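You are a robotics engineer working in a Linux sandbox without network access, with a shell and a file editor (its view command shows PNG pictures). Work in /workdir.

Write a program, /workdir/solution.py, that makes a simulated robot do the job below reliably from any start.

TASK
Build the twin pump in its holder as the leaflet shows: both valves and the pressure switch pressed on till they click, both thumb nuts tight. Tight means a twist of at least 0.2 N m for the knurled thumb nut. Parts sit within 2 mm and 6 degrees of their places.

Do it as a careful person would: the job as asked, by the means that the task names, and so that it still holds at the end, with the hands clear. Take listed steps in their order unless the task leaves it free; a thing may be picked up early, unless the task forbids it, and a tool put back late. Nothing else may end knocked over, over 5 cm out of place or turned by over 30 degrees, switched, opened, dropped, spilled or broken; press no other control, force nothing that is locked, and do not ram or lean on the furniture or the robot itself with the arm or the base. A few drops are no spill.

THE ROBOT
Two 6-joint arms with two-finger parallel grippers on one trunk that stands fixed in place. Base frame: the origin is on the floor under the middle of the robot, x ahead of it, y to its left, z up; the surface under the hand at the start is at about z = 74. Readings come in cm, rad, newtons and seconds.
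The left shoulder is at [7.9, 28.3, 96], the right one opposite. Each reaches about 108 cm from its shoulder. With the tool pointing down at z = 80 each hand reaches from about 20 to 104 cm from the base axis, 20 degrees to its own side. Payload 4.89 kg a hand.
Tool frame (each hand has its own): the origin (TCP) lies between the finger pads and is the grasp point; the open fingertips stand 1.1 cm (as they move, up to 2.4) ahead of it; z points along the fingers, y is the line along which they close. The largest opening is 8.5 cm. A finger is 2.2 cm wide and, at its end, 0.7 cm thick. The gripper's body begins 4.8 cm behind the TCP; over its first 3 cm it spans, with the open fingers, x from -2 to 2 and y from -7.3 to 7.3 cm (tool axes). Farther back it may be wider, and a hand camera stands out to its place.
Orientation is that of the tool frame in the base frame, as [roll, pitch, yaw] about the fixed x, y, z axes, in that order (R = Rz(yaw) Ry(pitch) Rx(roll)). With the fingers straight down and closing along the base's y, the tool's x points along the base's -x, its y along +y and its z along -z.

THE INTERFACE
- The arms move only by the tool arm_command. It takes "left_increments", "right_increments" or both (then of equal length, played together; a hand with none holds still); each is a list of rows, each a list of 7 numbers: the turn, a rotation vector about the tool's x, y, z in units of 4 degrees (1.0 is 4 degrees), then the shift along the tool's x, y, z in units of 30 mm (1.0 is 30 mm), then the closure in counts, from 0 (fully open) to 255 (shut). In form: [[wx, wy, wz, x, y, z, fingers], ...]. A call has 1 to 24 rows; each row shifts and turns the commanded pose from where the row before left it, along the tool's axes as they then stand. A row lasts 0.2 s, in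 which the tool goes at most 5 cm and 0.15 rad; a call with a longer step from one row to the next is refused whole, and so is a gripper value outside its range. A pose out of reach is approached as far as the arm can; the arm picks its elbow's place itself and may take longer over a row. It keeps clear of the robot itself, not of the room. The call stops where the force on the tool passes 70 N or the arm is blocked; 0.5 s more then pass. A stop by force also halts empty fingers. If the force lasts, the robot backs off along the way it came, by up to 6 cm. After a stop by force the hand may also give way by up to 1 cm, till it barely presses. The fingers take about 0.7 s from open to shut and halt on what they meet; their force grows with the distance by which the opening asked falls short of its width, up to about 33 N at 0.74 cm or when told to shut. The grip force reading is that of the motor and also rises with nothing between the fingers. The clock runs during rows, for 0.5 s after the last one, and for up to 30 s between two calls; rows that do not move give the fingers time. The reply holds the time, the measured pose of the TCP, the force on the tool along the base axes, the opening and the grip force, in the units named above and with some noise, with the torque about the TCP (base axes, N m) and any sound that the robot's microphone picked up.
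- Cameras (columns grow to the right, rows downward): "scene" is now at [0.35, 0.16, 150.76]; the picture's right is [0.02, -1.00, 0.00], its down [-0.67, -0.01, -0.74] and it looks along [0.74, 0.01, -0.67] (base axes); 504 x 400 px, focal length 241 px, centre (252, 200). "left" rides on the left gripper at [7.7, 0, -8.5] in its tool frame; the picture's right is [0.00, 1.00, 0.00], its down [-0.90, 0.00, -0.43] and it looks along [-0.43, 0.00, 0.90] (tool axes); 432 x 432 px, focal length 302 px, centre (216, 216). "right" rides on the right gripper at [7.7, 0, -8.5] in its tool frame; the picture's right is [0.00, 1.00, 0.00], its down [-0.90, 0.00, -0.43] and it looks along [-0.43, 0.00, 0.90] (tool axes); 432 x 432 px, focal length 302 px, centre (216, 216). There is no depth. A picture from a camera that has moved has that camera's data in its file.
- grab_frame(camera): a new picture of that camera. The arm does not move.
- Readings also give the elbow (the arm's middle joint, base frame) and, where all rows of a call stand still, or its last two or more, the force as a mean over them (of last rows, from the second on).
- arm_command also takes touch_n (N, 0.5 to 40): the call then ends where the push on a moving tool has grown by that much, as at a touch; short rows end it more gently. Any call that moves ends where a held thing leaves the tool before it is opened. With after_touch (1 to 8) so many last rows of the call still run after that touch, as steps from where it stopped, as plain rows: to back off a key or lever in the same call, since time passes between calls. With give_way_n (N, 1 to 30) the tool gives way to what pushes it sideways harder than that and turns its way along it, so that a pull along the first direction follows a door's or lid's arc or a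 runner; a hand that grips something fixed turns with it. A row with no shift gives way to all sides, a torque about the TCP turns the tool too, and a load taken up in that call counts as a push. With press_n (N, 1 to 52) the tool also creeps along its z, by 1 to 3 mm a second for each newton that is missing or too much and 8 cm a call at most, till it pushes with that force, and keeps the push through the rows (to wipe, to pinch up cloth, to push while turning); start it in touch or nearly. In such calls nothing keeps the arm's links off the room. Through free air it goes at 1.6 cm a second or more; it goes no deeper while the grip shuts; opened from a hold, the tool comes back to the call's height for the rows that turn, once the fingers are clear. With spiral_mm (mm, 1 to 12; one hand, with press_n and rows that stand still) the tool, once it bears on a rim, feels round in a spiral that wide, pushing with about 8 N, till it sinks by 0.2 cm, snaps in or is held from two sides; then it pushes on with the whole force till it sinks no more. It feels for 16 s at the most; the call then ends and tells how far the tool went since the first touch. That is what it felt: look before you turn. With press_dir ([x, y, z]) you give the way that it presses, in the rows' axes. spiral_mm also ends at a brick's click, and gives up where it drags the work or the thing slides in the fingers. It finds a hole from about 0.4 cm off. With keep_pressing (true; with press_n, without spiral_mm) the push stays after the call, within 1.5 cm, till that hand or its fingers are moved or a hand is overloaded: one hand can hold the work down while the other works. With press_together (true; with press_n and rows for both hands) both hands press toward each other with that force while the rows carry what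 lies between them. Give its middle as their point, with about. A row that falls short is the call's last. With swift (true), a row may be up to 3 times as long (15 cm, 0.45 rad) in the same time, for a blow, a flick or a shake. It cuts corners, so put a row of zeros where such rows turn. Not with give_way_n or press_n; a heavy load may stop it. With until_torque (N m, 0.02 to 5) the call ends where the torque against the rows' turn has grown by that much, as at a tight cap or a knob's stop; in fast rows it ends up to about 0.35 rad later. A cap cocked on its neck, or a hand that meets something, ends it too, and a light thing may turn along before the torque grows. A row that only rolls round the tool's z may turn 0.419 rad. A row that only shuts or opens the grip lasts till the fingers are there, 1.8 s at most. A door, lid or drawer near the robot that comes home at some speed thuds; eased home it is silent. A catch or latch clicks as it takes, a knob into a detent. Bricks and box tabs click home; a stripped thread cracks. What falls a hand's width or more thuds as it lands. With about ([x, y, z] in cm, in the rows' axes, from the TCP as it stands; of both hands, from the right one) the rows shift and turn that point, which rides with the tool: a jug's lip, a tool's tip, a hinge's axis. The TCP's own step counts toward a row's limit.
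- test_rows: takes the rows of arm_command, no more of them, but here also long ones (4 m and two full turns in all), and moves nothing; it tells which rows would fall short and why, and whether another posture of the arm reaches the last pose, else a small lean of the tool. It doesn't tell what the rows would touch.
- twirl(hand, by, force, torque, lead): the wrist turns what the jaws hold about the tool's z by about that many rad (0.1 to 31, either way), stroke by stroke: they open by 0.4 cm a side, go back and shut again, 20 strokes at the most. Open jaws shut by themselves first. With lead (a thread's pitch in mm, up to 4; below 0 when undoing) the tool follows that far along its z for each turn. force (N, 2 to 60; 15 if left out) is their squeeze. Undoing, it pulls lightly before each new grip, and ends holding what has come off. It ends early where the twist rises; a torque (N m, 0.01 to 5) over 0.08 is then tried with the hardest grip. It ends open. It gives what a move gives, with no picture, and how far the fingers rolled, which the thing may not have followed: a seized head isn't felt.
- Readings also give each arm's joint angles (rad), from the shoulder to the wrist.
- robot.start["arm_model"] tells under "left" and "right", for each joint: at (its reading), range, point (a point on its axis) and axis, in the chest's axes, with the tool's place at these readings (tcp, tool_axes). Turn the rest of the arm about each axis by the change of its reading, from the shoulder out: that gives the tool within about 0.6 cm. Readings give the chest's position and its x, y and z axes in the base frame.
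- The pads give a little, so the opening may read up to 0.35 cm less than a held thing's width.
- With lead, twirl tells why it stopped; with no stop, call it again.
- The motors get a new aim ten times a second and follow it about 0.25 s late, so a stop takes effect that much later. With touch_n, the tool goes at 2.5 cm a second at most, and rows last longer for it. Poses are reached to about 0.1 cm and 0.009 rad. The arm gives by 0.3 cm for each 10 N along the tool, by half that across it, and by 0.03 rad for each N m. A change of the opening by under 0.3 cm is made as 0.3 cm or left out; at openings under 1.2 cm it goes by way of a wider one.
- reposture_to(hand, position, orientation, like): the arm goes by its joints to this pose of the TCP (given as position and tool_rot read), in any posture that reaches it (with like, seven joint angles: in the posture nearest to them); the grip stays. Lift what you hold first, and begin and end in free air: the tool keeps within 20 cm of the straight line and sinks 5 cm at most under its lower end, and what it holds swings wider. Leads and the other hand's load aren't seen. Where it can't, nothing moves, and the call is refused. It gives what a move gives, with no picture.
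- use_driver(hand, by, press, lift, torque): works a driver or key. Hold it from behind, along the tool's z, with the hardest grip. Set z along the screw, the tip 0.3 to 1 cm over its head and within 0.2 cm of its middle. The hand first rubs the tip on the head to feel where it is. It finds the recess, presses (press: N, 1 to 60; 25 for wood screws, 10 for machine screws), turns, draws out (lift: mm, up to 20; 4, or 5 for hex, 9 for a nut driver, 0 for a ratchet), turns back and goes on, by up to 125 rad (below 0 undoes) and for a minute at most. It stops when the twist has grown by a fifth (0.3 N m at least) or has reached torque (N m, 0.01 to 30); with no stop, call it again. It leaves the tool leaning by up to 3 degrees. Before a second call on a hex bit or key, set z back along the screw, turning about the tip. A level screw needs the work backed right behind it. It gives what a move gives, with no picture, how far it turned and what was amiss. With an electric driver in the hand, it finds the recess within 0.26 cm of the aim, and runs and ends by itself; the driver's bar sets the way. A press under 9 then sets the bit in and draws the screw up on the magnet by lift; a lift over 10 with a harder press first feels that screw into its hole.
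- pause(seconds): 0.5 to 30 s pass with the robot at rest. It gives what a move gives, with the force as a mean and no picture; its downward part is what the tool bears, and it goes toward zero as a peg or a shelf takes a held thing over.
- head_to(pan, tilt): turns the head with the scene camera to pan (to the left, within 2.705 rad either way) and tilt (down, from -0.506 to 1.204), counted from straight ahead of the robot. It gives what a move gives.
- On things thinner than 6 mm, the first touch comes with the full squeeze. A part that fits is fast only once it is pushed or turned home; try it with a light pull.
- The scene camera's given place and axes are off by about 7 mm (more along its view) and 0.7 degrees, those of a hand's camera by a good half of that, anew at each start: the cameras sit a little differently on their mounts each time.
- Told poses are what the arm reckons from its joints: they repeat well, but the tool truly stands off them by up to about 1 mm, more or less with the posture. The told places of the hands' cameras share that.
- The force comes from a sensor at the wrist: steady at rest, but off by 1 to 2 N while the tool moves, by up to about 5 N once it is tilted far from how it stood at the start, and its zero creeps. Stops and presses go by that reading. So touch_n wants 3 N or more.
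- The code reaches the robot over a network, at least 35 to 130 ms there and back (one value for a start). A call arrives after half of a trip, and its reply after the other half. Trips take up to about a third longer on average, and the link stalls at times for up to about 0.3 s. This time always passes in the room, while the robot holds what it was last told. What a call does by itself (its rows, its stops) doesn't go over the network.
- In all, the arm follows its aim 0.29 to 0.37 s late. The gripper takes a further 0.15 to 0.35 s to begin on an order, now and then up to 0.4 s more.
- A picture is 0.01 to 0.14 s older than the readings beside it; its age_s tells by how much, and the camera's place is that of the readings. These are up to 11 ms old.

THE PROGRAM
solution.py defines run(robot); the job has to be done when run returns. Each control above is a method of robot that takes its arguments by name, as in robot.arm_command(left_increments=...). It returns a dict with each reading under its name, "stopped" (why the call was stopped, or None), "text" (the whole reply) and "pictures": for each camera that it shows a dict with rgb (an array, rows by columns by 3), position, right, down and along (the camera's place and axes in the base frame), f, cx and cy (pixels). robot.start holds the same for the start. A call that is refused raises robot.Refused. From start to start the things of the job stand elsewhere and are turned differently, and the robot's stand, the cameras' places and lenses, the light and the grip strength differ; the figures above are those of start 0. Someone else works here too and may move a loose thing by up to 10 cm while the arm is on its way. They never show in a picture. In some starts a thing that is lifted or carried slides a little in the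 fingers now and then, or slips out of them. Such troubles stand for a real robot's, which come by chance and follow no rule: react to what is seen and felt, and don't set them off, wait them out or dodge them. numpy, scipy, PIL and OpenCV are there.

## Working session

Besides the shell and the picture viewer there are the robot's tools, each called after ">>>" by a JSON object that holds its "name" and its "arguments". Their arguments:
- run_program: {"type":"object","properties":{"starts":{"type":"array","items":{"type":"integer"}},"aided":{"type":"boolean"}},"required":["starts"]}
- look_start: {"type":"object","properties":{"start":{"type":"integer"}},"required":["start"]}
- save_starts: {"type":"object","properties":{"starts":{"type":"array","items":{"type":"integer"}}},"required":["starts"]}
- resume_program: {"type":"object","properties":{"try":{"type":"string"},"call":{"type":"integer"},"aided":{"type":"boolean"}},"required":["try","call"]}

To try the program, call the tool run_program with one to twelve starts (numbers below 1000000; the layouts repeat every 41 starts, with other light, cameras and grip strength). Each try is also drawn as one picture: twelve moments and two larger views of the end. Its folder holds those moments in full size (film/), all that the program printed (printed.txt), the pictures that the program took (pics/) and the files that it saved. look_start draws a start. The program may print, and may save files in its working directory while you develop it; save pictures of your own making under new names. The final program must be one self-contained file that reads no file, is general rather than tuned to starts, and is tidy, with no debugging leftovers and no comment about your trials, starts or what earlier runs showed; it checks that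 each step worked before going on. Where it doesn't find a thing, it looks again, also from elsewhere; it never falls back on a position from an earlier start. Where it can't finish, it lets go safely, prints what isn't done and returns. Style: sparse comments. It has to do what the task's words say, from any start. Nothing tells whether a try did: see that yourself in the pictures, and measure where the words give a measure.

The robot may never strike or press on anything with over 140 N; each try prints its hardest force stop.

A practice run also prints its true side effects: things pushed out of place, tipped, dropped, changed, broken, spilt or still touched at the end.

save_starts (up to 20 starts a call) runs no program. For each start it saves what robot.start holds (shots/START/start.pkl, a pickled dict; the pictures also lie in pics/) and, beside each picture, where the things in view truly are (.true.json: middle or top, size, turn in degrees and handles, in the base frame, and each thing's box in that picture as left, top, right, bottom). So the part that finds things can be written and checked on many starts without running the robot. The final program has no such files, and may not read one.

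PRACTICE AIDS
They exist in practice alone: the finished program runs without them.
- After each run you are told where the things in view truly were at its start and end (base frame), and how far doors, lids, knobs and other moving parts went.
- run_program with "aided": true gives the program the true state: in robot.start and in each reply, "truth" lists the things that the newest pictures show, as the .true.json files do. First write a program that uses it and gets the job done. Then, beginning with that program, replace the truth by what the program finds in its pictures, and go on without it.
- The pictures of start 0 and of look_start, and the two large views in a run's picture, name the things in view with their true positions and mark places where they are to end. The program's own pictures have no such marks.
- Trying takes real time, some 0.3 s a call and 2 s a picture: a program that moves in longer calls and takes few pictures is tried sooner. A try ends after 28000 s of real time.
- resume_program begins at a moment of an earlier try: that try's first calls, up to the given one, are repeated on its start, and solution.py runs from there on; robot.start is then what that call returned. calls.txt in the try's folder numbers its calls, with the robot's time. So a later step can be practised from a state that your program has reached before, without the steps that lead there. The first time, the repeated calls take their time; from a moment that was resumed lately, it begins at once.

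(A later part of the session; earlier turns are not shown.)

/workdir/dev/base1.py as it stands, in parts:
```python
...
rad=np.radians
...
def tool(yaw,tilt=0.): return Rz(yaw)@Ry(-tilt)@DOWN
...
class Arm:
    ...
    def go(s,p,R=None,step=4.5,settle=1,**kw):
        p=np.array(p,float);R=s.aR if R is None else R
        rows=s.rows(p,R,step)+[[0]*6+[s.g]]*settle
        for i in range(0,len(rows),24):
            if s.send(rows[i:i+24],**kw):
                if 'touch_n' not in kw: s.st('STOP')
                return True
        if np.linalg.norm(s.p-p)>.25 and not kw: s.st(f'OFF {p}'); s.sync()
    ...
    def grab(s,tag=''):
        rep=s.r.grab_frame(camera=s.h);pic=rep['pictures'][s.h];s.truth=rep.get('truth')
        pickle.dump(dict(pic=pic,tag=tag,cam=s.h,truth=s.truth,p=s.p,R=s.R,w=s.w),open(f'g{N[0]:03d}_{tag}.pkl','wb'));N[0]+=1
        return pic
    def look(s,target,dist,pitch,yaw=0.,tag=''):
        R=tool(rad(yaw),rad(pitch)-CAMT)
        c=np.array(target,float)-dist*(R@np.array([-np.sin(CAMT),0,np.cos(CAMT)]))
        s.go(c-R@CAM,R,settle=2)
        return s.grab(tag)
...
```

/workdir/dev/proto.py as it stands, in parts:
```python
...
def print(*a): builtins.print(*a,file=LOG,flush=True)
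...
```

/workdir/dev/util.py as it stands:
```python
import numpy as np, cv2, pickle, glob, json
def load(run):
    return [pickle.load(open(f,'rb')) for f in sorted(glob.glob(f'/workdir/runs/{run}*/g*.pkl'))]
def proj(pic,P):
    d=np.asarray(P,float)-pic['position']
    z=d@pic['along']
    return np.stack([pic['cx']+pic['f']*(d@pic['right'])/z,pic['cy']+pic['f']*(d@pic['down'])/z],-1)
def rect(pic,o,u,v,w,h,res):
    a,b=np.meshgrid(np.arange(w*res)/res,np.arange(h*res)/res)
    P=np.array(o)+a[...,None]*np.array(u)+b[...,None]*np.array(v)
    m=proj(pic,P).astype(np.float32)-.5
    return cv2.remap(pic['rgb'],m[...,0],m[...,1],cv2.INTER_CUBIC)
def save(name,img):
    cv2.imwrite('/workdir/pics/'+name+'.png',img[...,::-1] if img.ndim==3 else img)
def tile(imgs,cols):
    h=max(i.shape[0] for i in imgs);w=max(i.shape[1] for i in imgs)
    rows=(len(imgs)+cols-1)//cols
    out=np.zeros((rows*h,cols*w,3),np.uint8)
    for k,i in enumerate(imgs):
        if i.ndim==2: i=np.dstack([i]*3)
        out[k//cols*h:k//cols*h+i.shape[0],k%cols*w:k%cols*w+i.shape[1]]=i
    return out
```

View /workdir/pics/all_pre.png

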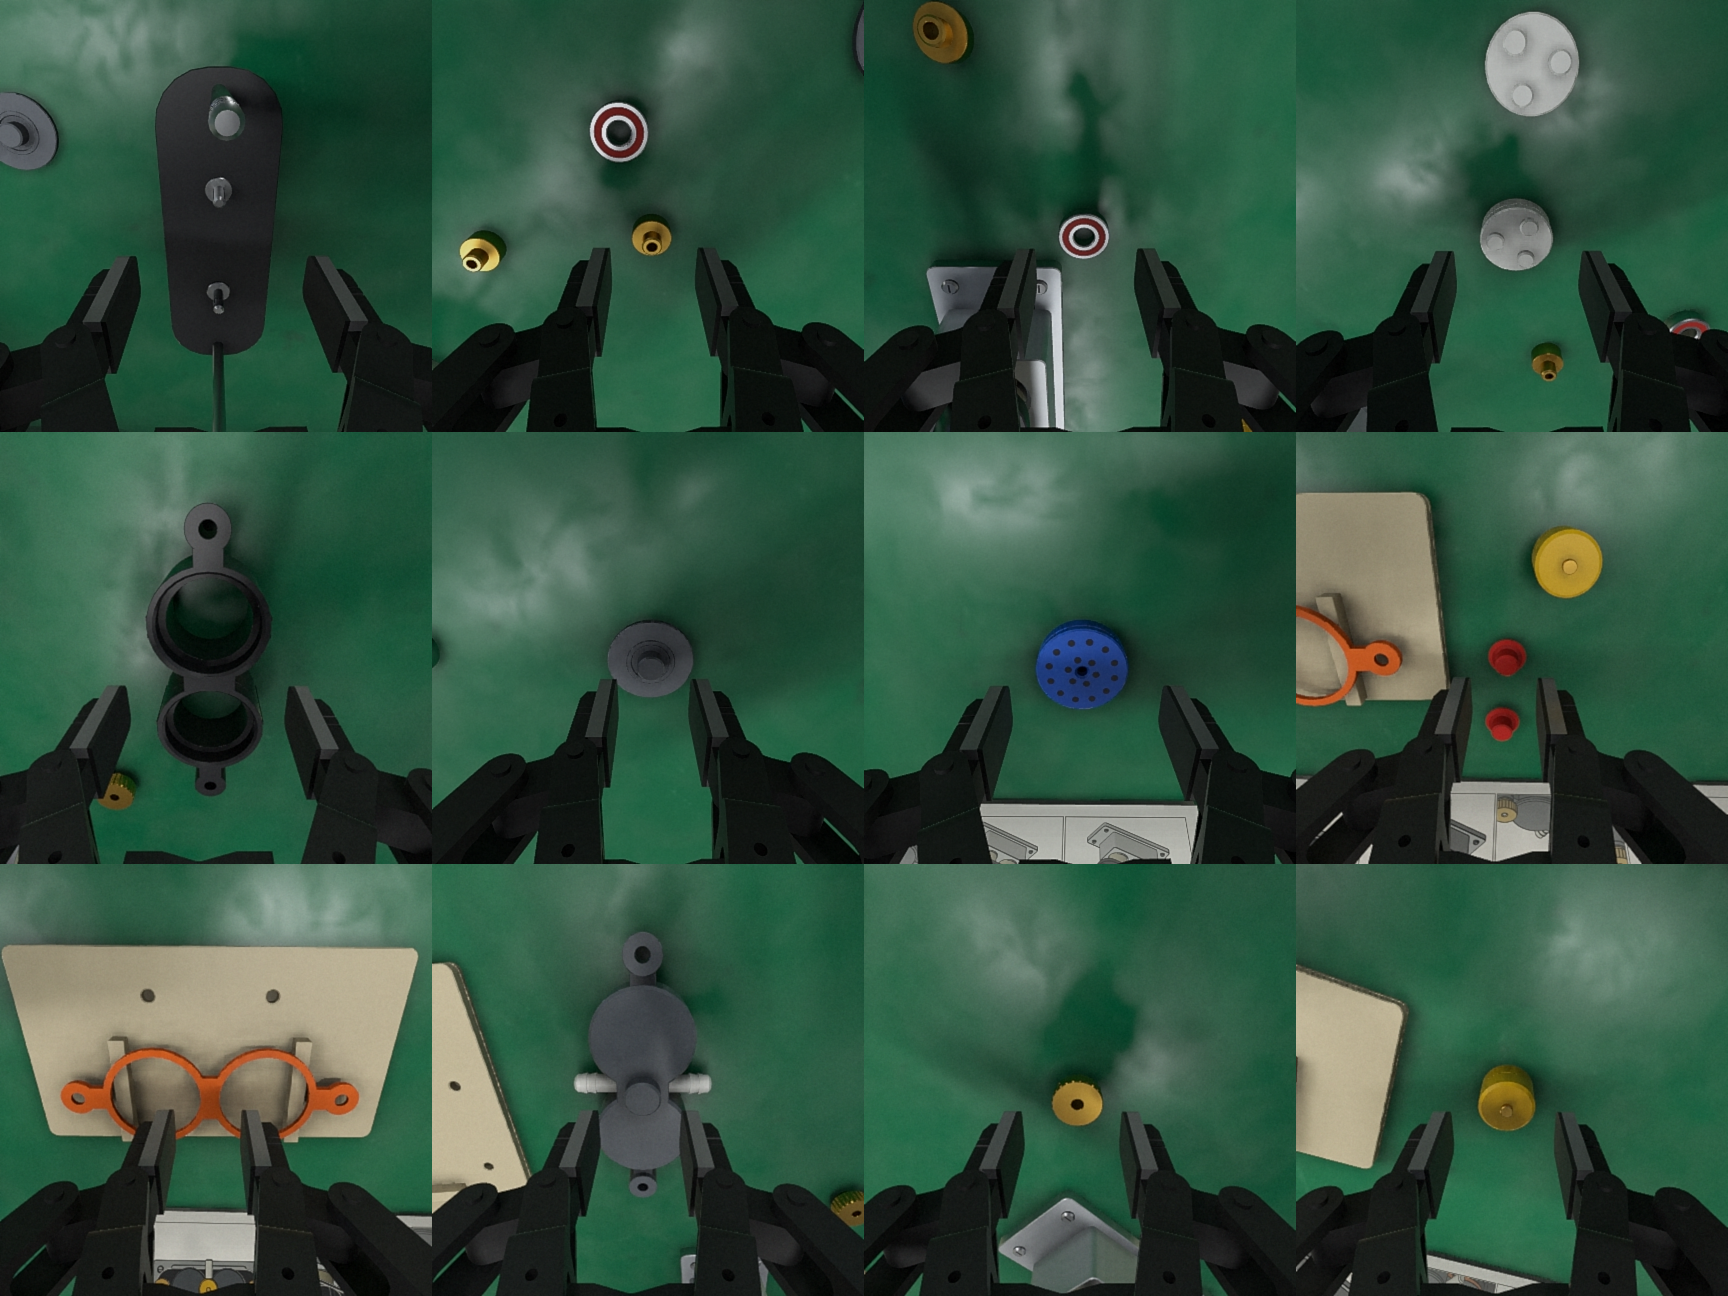

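View /workdir/pics/all_over.png

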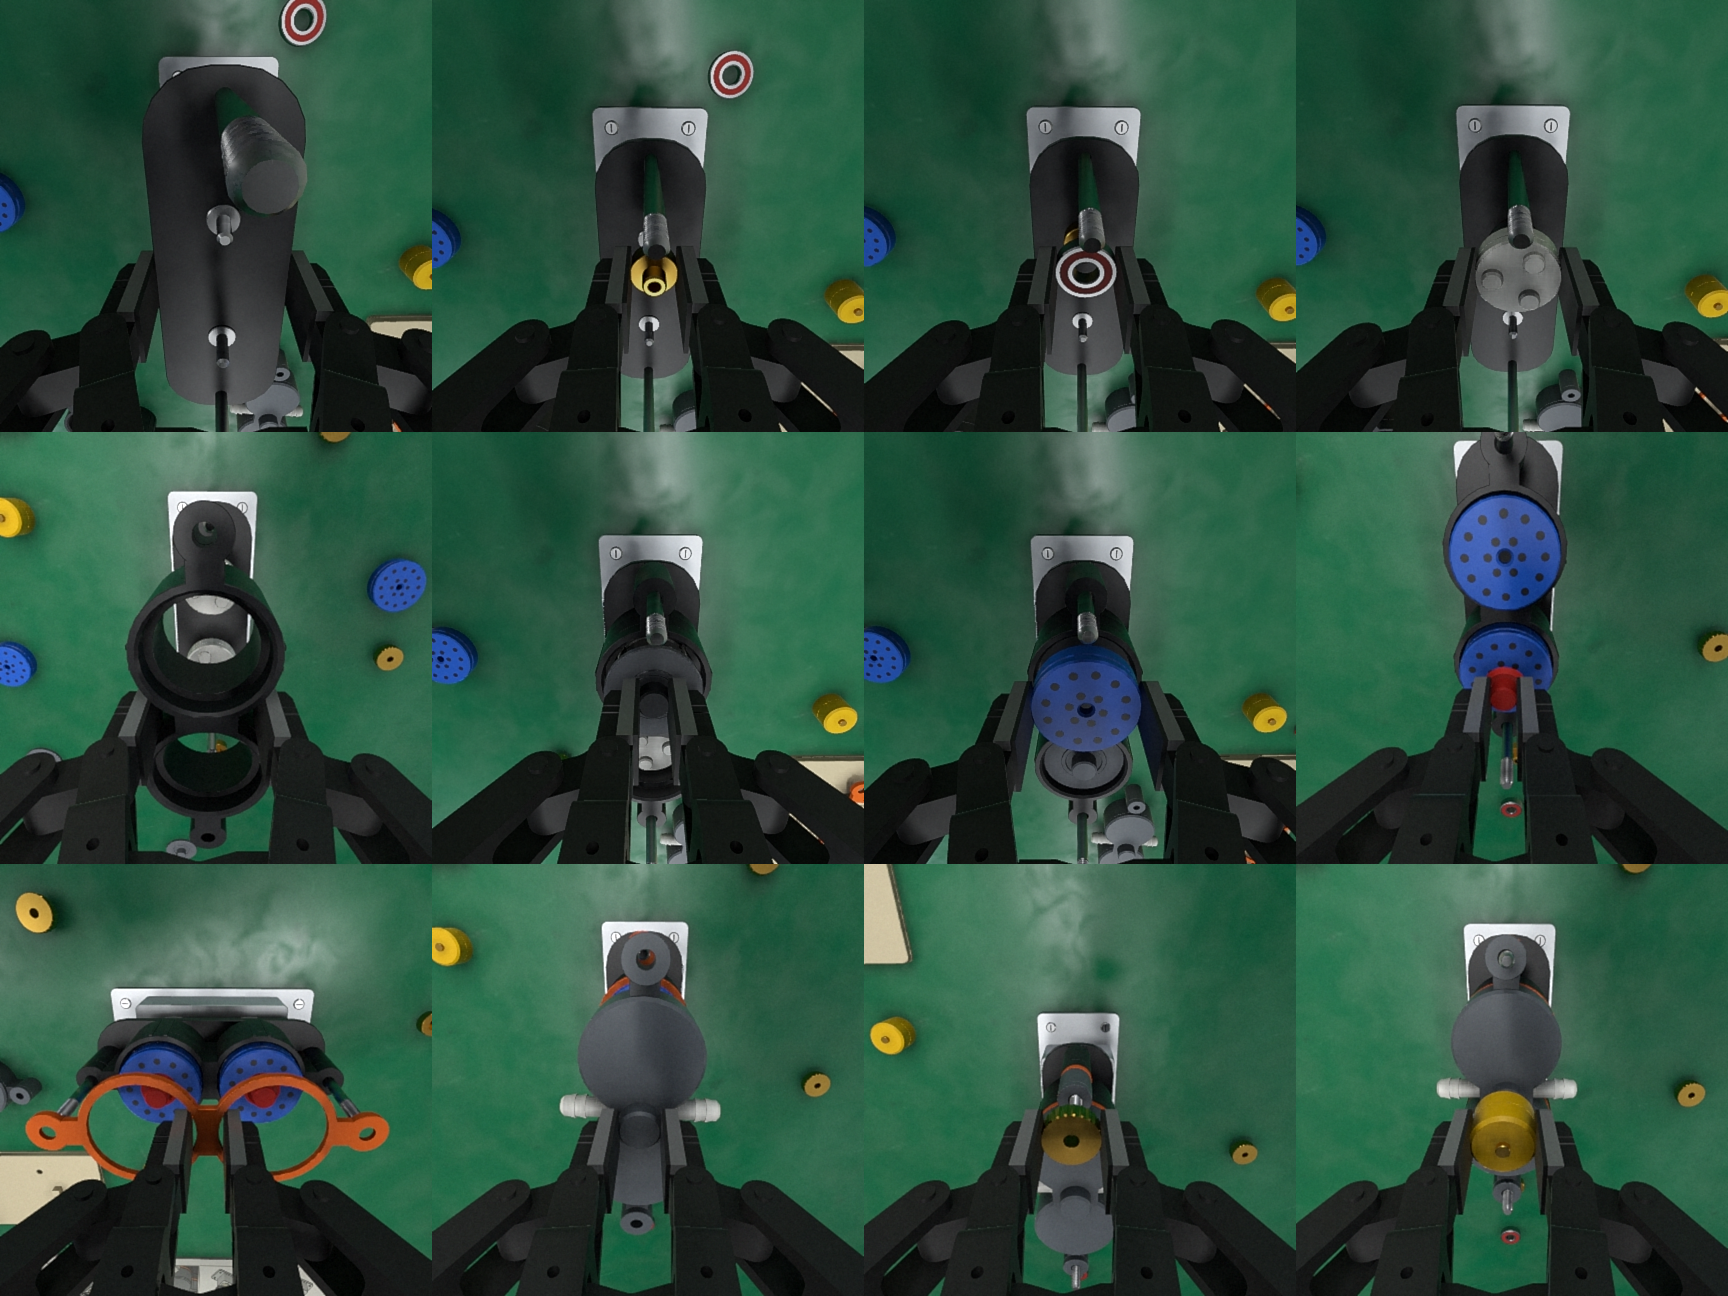

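View /workdir/pics/all_done.png

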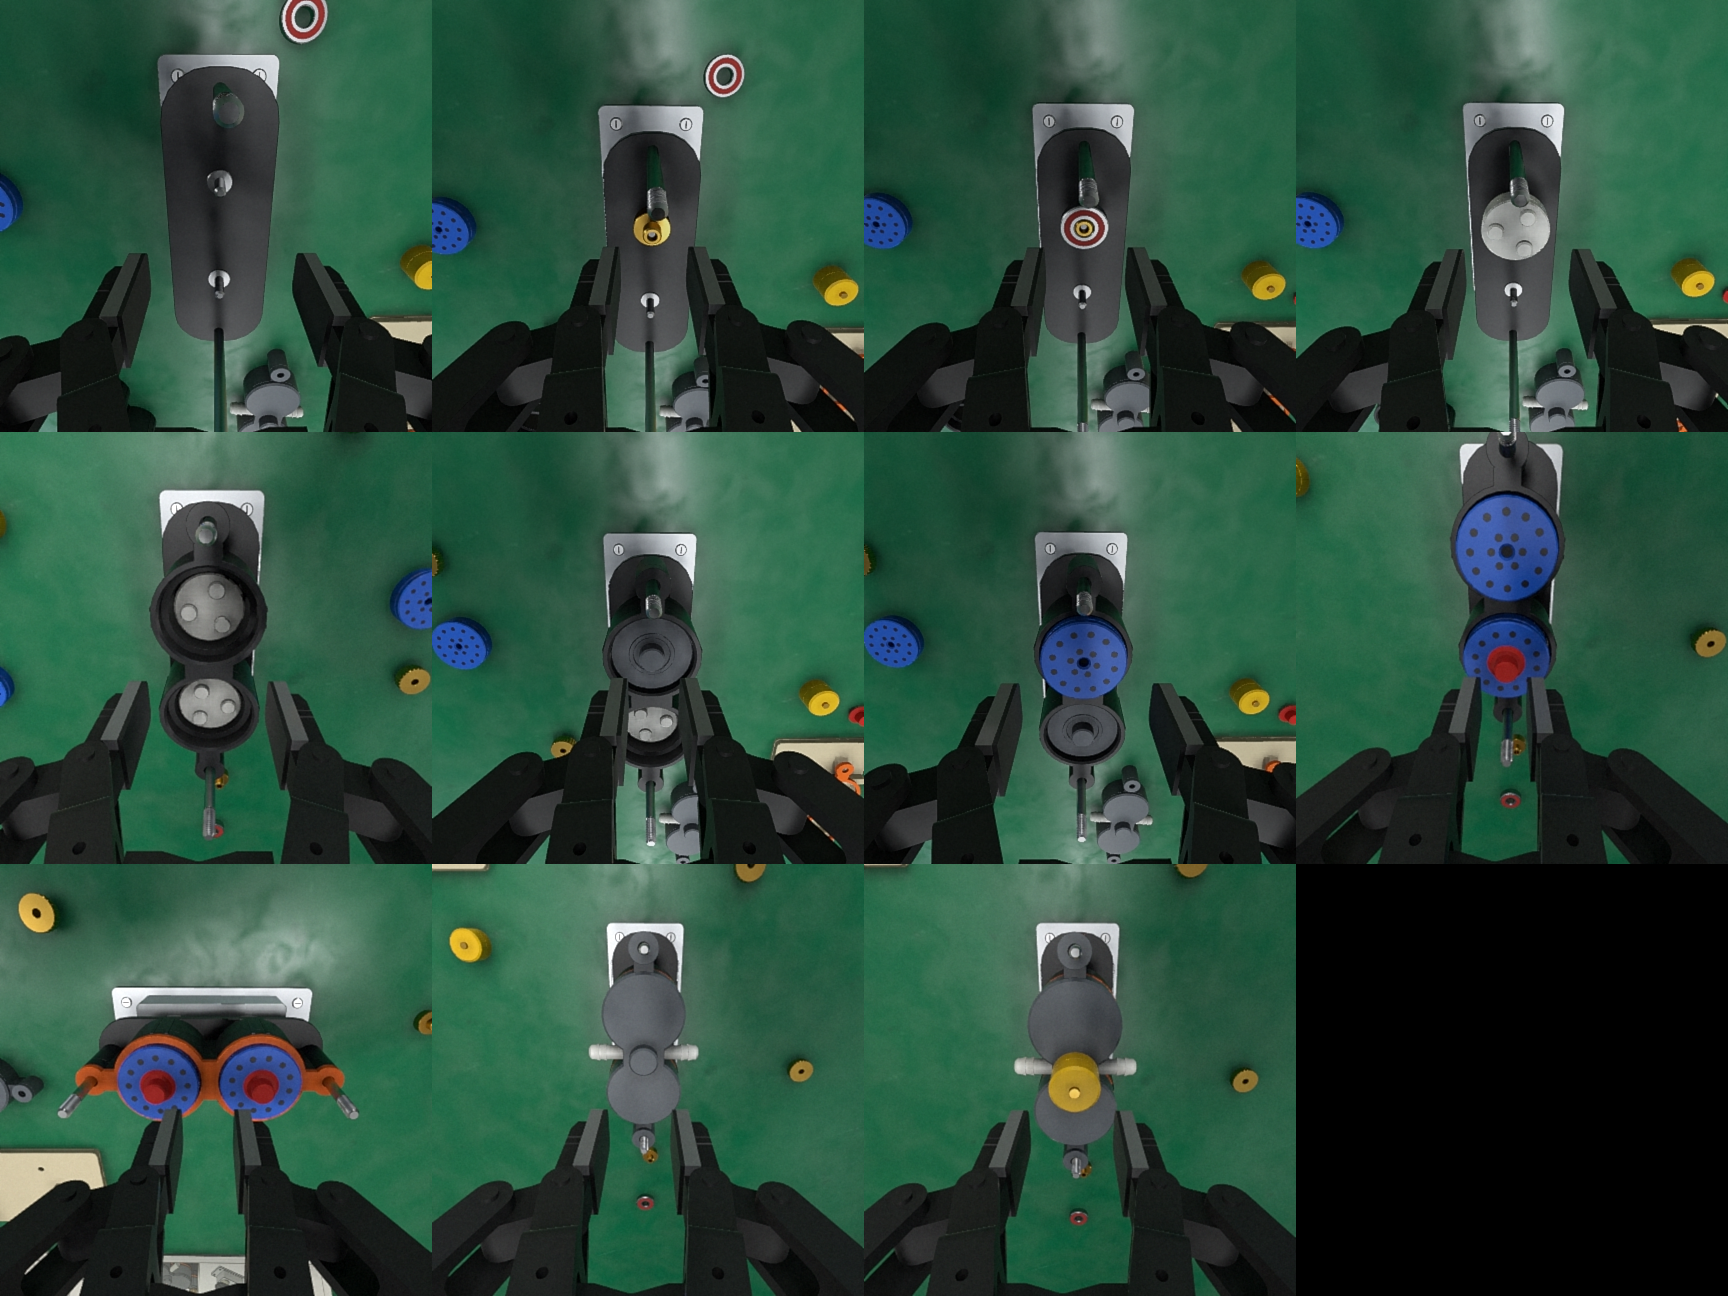

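```bash
cd /workdir/dev && python -c "
from util import *
ims=[]
for s in range(30):
    d=pickle.load(open(f'/workdir/shots/{s}/start.pkl','rb'))
    ims.append(cv2.resize(d['pictures']['right' if s%2 else 'left']['rgb'][:330],None,fx=.66,fy=.66,interpolation=cv2.INTER_AREA))
save('t',tile(ims,6))
print([k for k in d if k!='text'])
print({k:v for k,v in d['pictures']['left'].items() if k!='rgb'})
for s in range(30):
    d=pickle.load(open(f'/workdir/shots/{s}/start.pkl','rb'))
    print(s,d['chest position'],d['chest axes'][0],d['left_position'],d['right_position'],d['left_tool_rot'],round(d['pictures']['left']['f'],1),round(d['pictures']['right']['f'],1))
print(d['arm_model']['left'])
"
```

```text
['stopped', 'clock', 'left_position', 'left_tool_rot', 'left_wrist_force', 'left_torque', 'left_grip_width', 'left_gripper_force', 'left_joint angles', 'left_elbow', 'right_position', 'right_tool_rot', 'right_wrist_force', 'right_torque', 'right_grip_width', 'right_gripper_force', 'right_joint angles', 'right_elbow', 'chest position', 'chest axes', 'head pan, tilt', 'pictures', 'arm_model']
{'position': array([ 42.67,  24.64, 115.7 ]), 'right': array([-1.2e-03,  1.0e+00,  6.0e-04]), 'down': array([9.030e-01, 9.000e-04, 4.297e-01]), 'along': array([ 0.4297,  0.0011, -0.903 ]), 'f': 302.3, 'cx': 216.0, 'cy': 216.0, 'age_s': 0.018}
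0 [-0.0, 0.02, 96.01] [1.0, -0.0004, 0.0] [53.77, 35.04, 109.32] [54.15, -14.35, 106.94] [-3.142, 0.0, 3.14] 302.3 302.3
1 [0.01, 0.01, 96.01] [1.0, -0.0004, 0.0] [48.83, 27.61, 110.11] [53.66, -16.28, 108.87] [-3.142, 0.002, 3.141] 302.3 302.3
2 [-0.03, -0.02, 95.99] [1.0, -0.0004, 0.0] [68.2, 27.5, 100.64] [57.02, -25.87, 108.76] [-3.141, -0.002, 3.142] 302.3 302.3
3 [0.01, 0.01, 95.99] [1.0, -0.0004, 0.0] [52.94, 18.43, 104.91] [60.8, -23.35, 101.06] [3.142, 0.0, 3.142] 302.3 302.3
4 [0.02, 0.03, 96.0] [1.0, -0.0004, 0.0] [57.25, 25.35, 99.94] [69.21, -27.29, 102.76] [-3.142, 0.0, 3.14] 302.3 302.3
5 [-0.01, -0.01, 96.01] [1.0, -0.0004, 0.0] [61.41, 22.52, 108.18] [52.54, -19.61, 99.19] [-3.142, 0.002, -3.141] 302.3 302.3
6 [-0.01, 0.01, 96.01] [1.0, -0.0004, 0.0] [58.69, 19.39, 99.33] [58.73, -21.27, 106.83] [3.141, 0.0, -3.142] 302.3 302.3
7 [-0.0, -0.01, 95.99] [1.0, -0.0004, 0.0] [63.85, 38.41, 107.08] [56.57, -18.1, 101.89] [3.141, 0.0, 3.14] 302.3 302.3
8 [-0.0, 0.02, 96.01] [1.0, -0.0004, 0.0] [58.51, 29.82, 108.38] [69.17, -28.11, 104.41] [3.142, 0.0, -3.141] 302.3 302.3
9 [-0.0, 0.0, 96.01] [1.0, -0.0004, 0.0] [53.71, 16.08, 109.12] [65.79, -39.81, 103.21] [-3.14, 0.002, 3.14] 302.3 302.3
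10 [-0.01, 0.0, 96.0] [1.0, 0.0, 0.0] [53.8, 15.62, 106.79] [64.7, -40.4, 102.46] [-3.142, 0.0, -3.141] 302.3 302.3
11 [-0.01, -0.01, 96.02] [1.0, -0.0004, 0.0] [62.66, 25.17, 107.08] [68.04, -29.27, 107.15] [3.142, 0.0, 3.14] 302.3 302.3
12 [-0.03, -0.02, 95.99] [1.0, -0.0004, 0.0] [64.86, 31.57, 102.76] [53.71, -16.03, 103.07] [3.142, 0.0, 3.141] 302.3 302.3
13 [0.01, -0.0, 96.0] [1.0, -0.0004, 0.0] [68.79, 31.05, 102.42] [52.61, -27.64, 107.03] [3.141, 0.0, 3.141] 302.3 302.3
14 [0.0, -0.0, 96.0] [1.0, -0.0004, 0.0] [58.53, 27.33, 99.2] [55.01, -23.77, 107.88] [3.142, 0.0, -3.142] 302.3 302.3
15 [-0.02, -0.0, 96.0] [1.0, -0.0004, 0.0] [68.87, 37.42, 102.79] [68.07, -27.87, 106.76] [-3.14, 0.0, 3.142] 302.3 302.3
16 [0.0, 0.0, 96.01] [1.0, -0.0004, 0.0] [54.36, 32.09, 100.15] [59.39, -21.84, 99.45] [3.141, 0.0, 3.14] 302.3 302.3
17 [-0.01, -0.0, 95.99] [1.0, -0.0004, 0.0] [60.87, 30.61, 104.8] [59.45, -22.31, 102.55] [-3.142, 0.0, -3.141] 302.3 302.3
18 [0.01, -0.0, 96.0] [1.0, -0.0004, 0.0] [67.16, 44.79, 107.52] [67.22, -20.3, 99.26] [-3.142, 0.0, -3.141] 302.3 302.3
19 [0.02, 0.02, 96.0] [1.0, -0.0004, 0.0] [57.43, 37.81, 108.65] [63.25, -25.45, 105.67] [3.14, -0.001, 3.14] 302.3 302.3
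20 [-0.01, 0.01, 96.0] [1.0, -0.0004, 0.0] [63.6, 26.12, 108.32] [64.27, -25.53, 108.56] [-3.141, 0.0, 3.141] 302.3 302.3
21 [0.01, -0.0, 95.99] [1.0, -0.0004, 0.0] [50.81, 23.73, 109.89] [53.29, -17.39, 103.2] [3.141, 0.0, 3.141] 302.3 302.3
22 [0.0, -0.01, 96.01] [1.0, -0.0004, 0.0] [53.15, 26.23, 107.91] [56.42, -27.66, 107.56] [3.142, 0.0, 3.14] 302.3 302.3
23 [-0.01, 0.02, 96.01] [1.0, -0.0004, 0.0] [55.2, 39.72, 103.05] [59.51, -16.07, 109.81] [3.14, 0.0, -3.142] 302.3 302.3
24 [-0.01, -0.01, 96.0] [1.0, -0.0004, 0.0] [56.96, 17.12, 105.39] [66.54, -31.31, 99.26] [3.141, 0.0, -3.142] 302.3 302.3
25 [-0.01, -0.01, 95.99] [1.0, -0.0004, 0.0] [57.7, 16.61, 108.76] [51.76, -21.56, 99.28] [-3.142, 0.004, 3.138] 302.3 302.3
26 [0.0, 0.01, 96.0] [1.0, -0.0004, 0.0] [52.15, 20.53, 106.38] [60.5, -27.59, 108.01] [-3.14, 0.002, 3.14] 302.3 302.3
27 [-0.01, 0.0, 96.0] [1.0, -0.0004, 0.0] [60.85, 24.19, 103.31] [64.83, -26.71, 101.91] [-3.141, 0.0, 3.14] 302.3 302.3
28 [-0.01, -0.01, 96.0] [1.0, -0.0004, 0.0] [66.57, 40.48, 105.51] [55.38, -8.55, 102.32] [-3.141, 0.0, 3.141] 302.3 302.3
29 [-0.0, -0.01, 96.01] [1.0, 0.0, 0.0] [50.35, 24.68, 107.07] [52.54, -19.5, 108.71] [-3.141, 0.0, -3.141] 302.3 302.3
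{'at': [0.08727, -0.06685, 0.0, 1.8202, 1.75301, 1.5708, 0.08744], 'range': [[-2.96706, 2.96706], [-1.65806, 1.95477], [0.0, 0.0], [0.03491, 2.86234], [-1.15192, 4.76475], [-2.96706, 2.96706], [-3.05433, 3.05433]], 'point': [[6.0, 42.0, 0.0], [4.8, 28.25, 0.0], [4.8, 28.25, 0.0], [3.11, 41.55, 42.4], [41.51, 38.19, 35.29], [40.4, 25.54, 35.29], [50.36, 24.67, 25.29]], 'axis': [[0.0, 0.0, -1.0], [0.0871, 0.9962, 0.0], [0.0, 0.0, 0.0], [0.0871, 0.9962, 0.0], [-0.0871, -0.9962, 0.0], [0.9962, -0.0871, -0.0003], [0.0003, -0.0001, 1.0]], 'slides': [False, False, False, False, False, False, False], 'tcp': [50.36, 24.67, 11.08], 'tool_axes': [[-1.0, -0.0002, 0.0003], [-0.0002, 1.0, 0.0001], [-0.0003, 0.0001, -1.0]]}
```

View /workdir/pics/t.png

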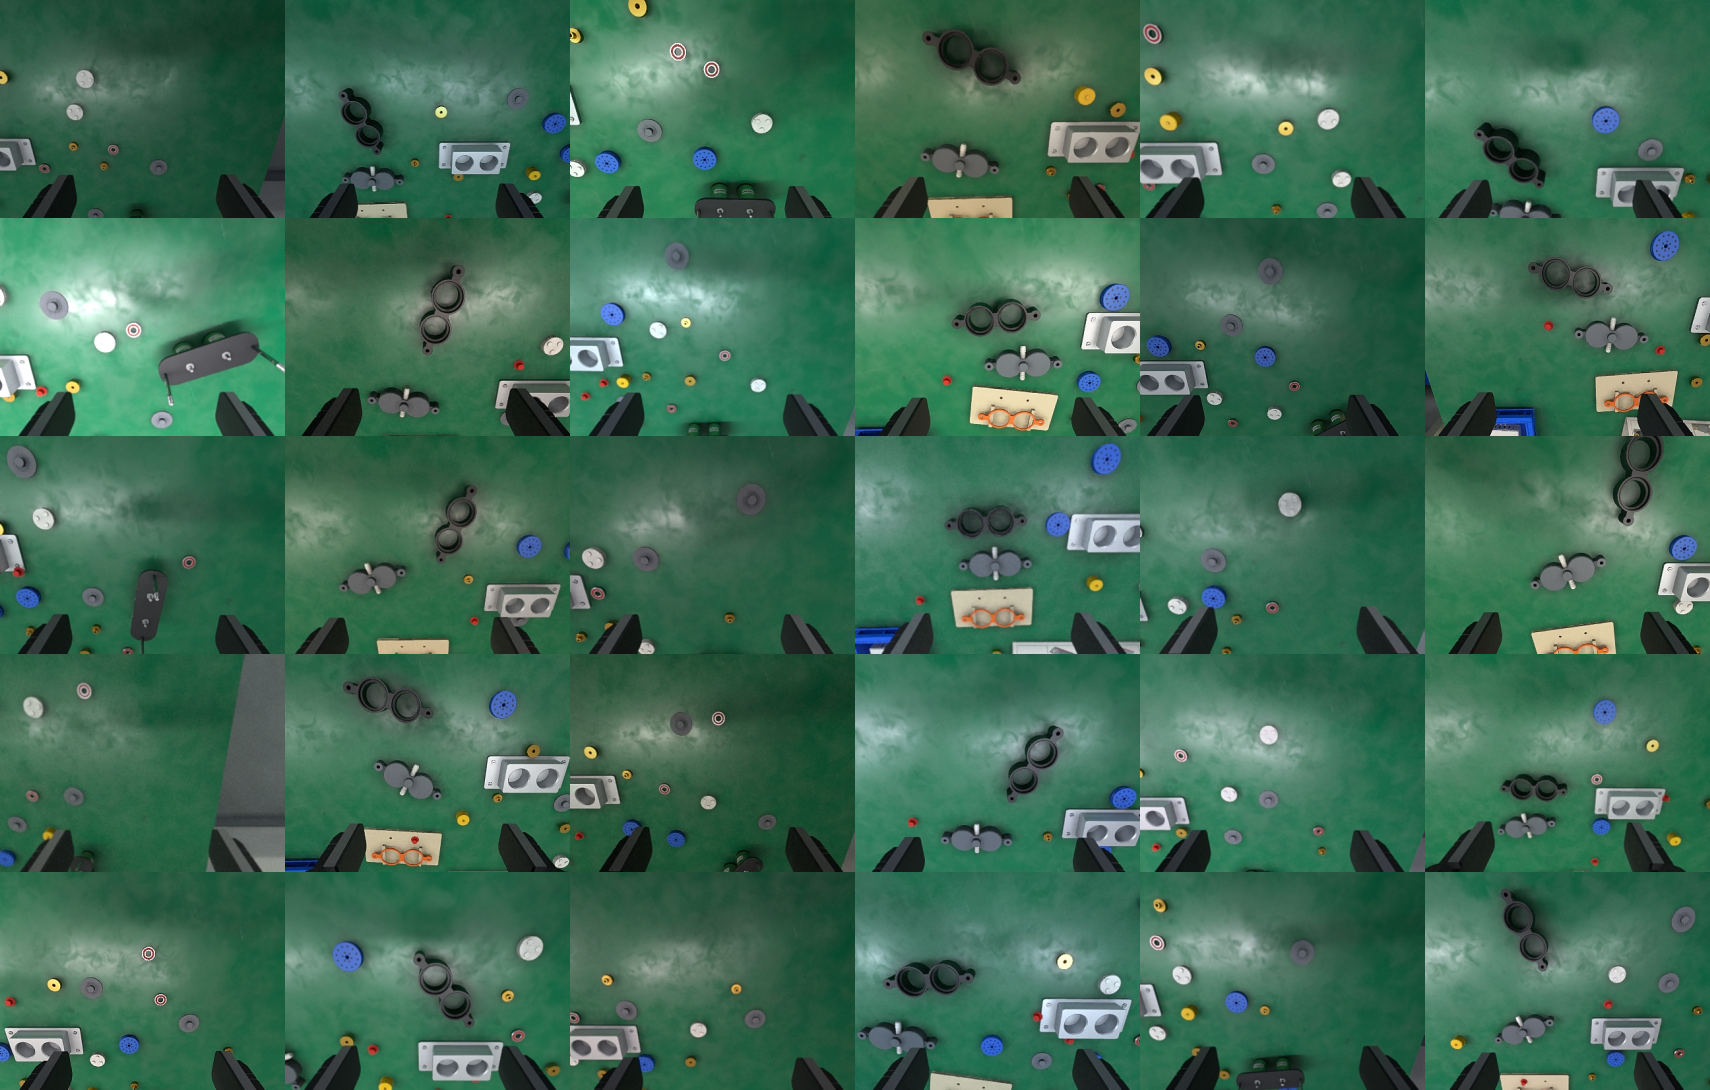

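```bash
cd /workdir && sed -n '/^def run/,$p' runs/008*/solution.py | head -50; cut -c1-130 runs/008*/printed.txt | head -90
```

```text
def run(robot):
    b=B(robot)
    h='right'
    def cmd(rows,**kw):
        b.last=robot.arm_command(right_increments=rows,**kw); return b.last
    b.move(h,[70,-5,90],Rz(1.57)@DOWN)
    cmd([[0]*7])
    p0,R0=b.pose(h)
    out=open('log.txt','w')
    def st(tag):
        p,R=b.pose(h)
        print(tag,(R0.T@(p-p0)).round(2).tolist(),(Rot.from_matrix(R0.T@R).as_rotvec()*1000).round().astype(int).tolist(),b.last['right_joint angles'],file=out)
    for ax in range(6):
        stp=0.025/3 if ax>2 else np.degrees(0.002)/4
        k=0
        for sg in [1]*7+[-1]*7:
            row=[0]*7; row[ax]=sg*stp; k+=sg
            cmd([row]); st(f'ax{ax} {k*(0.025 if ax>2 else 2):.3f}')
move right [70. -5. 90.] err [-0.02  0.1   0.03] 0.21 t 3.2 []
```

```bash
cd /workdir && cut -d']' -f1,2 runs/008*/log.txt | sed -n '1,14p;29,84p' | paste - - | column -t -s$'\t'
```

```text
bash: column: command not found
```

```bash
cd /workdir && cut -d']' -f1,2 runs/008*/log.txt | sed -n '29,84p' | tr -d ' ' | paste - - - - 
```

```text
ax22.000[0.0,-0.06,-0.0][0,0,0	ax24.000[0.0,-0.06,-0.0][0,0,0	ax26.000[0.0,-0.06,-0.0][0,0,10	ax28.000[0.0,-0.06,-0.01][0,0,9
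ax210.000[0.0,-0.06,-0.0][0,0,9	ax212.000[0.0,-0.06,-0.0][0,0,9	ax214.000[0.0,-0.06,-0.01][0,0,17	ax212.000[0.0,-0.06,-0.01][0,0,17
ax210.000[0.0,-0.06,-0.01][0,-1,10	ax28.000[0.0,-0.06,-0.01][0,-1,10	ax26.000[0.0,-0.06,-0.01][0,-1,9	ax24.000[0.0,-0.06,-0.01][0,-1,9
ax22.000[0.0,-0.06,-0.01][0,-1,10	ax20.000[0.0,-0.06,-0.01][0,0,0	ax30.025[0.0,-0.06,-0.01][0,0,2	ax30.050[0.0,-0.06,-0.01][0,0,2
ax30.075[0.12,-0.08,-0.03][0,0,2	ax30.100[0.12,-0.08,-0.02][0,0,2	ax30.125[0.11,-0.07,-0.03][0,0,0	ax30.150[0.12,-0.08,-0.03][0,0,0
ax30.175[0.11,-0.07,-0.03][0,0,0	ax30.150[0.12,-0.08,-0.03][0,0,0	ax30.125[0.11,-0.07,-0.03][0,0,0	ax30.100[0.12,-0.08,-0.03][0,0,2
ax30.075[0.11,-0.07,-0.03][0,0,0	ax30.050[0.12,-0.08,-0.03][0,0,2	ax30.025[0.11,-0.08,-0.03][0,0,0	ax30.000[0.01,-0.07,-0.01][0,0,0
ax40.025[0.02,-0.07,-0.02][0,0,0	ax40.050[-0.02,0.0,-0.03][0,0,0	ax40.075[-0.01,-0.01,-0.01][0,0,2	ax40.100[-0.01,-0.01,-0.02][0,0,0
ax40.125[0.01,0.1,0.0][0,0,0	ax40.150[0.01,0.1,0.0][0,0,2	ax40.175[0.01,0.1,0.0][0,0,2	ax40.150[0.01,0.1,0.0][0,0,2
ax40.125[0.01,0.1,0.0][0,0,2	ax40.100[0.01,0.1,0.0][0,0,2	ax40.075[0.02,-0.01,-0.02][0,0,2	ax40.050[0.01,-0.01,-0.02][0,0,2
ax40.025[0.01,-0.01,-0.02][0,0,0	ax40.000[0.01,-0.01,-0.02][0,0,2	ax50.025[0.01,-0.01,-0.02][0,0,2	ax50.050[0.01,-0.01,-0.02][0,0,0
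ax50.075[0.01,-0.01,-0.02][0,0,2	ax50.100[0.01,-0.02,0.07][0,0,2	ax50.125[0.01,-0.02,0.07][0,0,0	ax50.150[0.01,-0.02,0.07][0,0,0
ax50.175[0.01,-0.02,0.07][0,0,2	ax50.150[0.01,-0.02,0.07][0,0,0	ax50.125[0.01,-0.02,0.07][0,0,0	ax50.100[0.01,-0.02,0.07][0,0,2
ax50.075[0.01,-0.02,0.07][0,0,2	ax50.050[0.01,-0.02,0.07][0,0,0	ax50.025[0.0,-0.01,-0.03][0,0,2	ax50.000[0.0,-0.01,-0.03][0,0,2
```

```bash
cd /workdir && cat dev/base1.py dev/proto.py > solution.py && cat >> solution.py <<'E'
def run(robot):
    A=[Arm(robot,'left'),Arm(robot,'right')]
    for a in A: a.go([45,45*a.side,100],tool(0))
    pics=[]
    for a in A:
        ys=[45,27,9]
        for x,t in((48,0),(62,0),(76,0),(88,15)):
            for y in ys:
                a.go([x,y*a.side,96],tool(0,rad(t)),settle=2);pics.append(a.grab('survey'))
            ys=ys[::-1]
        a.go([45,45*a.side,100],tool(0))
    X,Y=np.meshgrid(np.arange(58,88,.25),np.arange(-28,20,.25),indexing='ij');P=np.stack([X,Y,X*0+78],-1);S=0;n=0
    for p in pics:
        d=P-p['position'];z=d@p['along'];u=(216+p['f']*(d@p['right'])/z).astype('f');v=(216+p['f']*(d@p['down'])/z).astype('f')
        im=cv2.remap(p['rgb'],u,v,1).astype('f');ok=(u>0)&(u<431)&(v>0)&(v<250)
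        S=S+ok*im.min(2)*(im.min(2)>.75*im.max(2));n=n+ok
    S=cv2.blur(S/np.maximum(n,1),(56,26));i=np.unravel_index(S.argmax(),S.shape);c=P[i];print(c)
    for a in A:
        for dist,pitch,yaw in((24,25,0),(19,45,0),(19,35,60),(20,15,110),(19,35,-60),(20,15,-110)):
            a.look(c,dist,pitch,yaw,'holder')
        a.go([45,45*a.side,100],tool(0))
E
```

```text
(no output)
```

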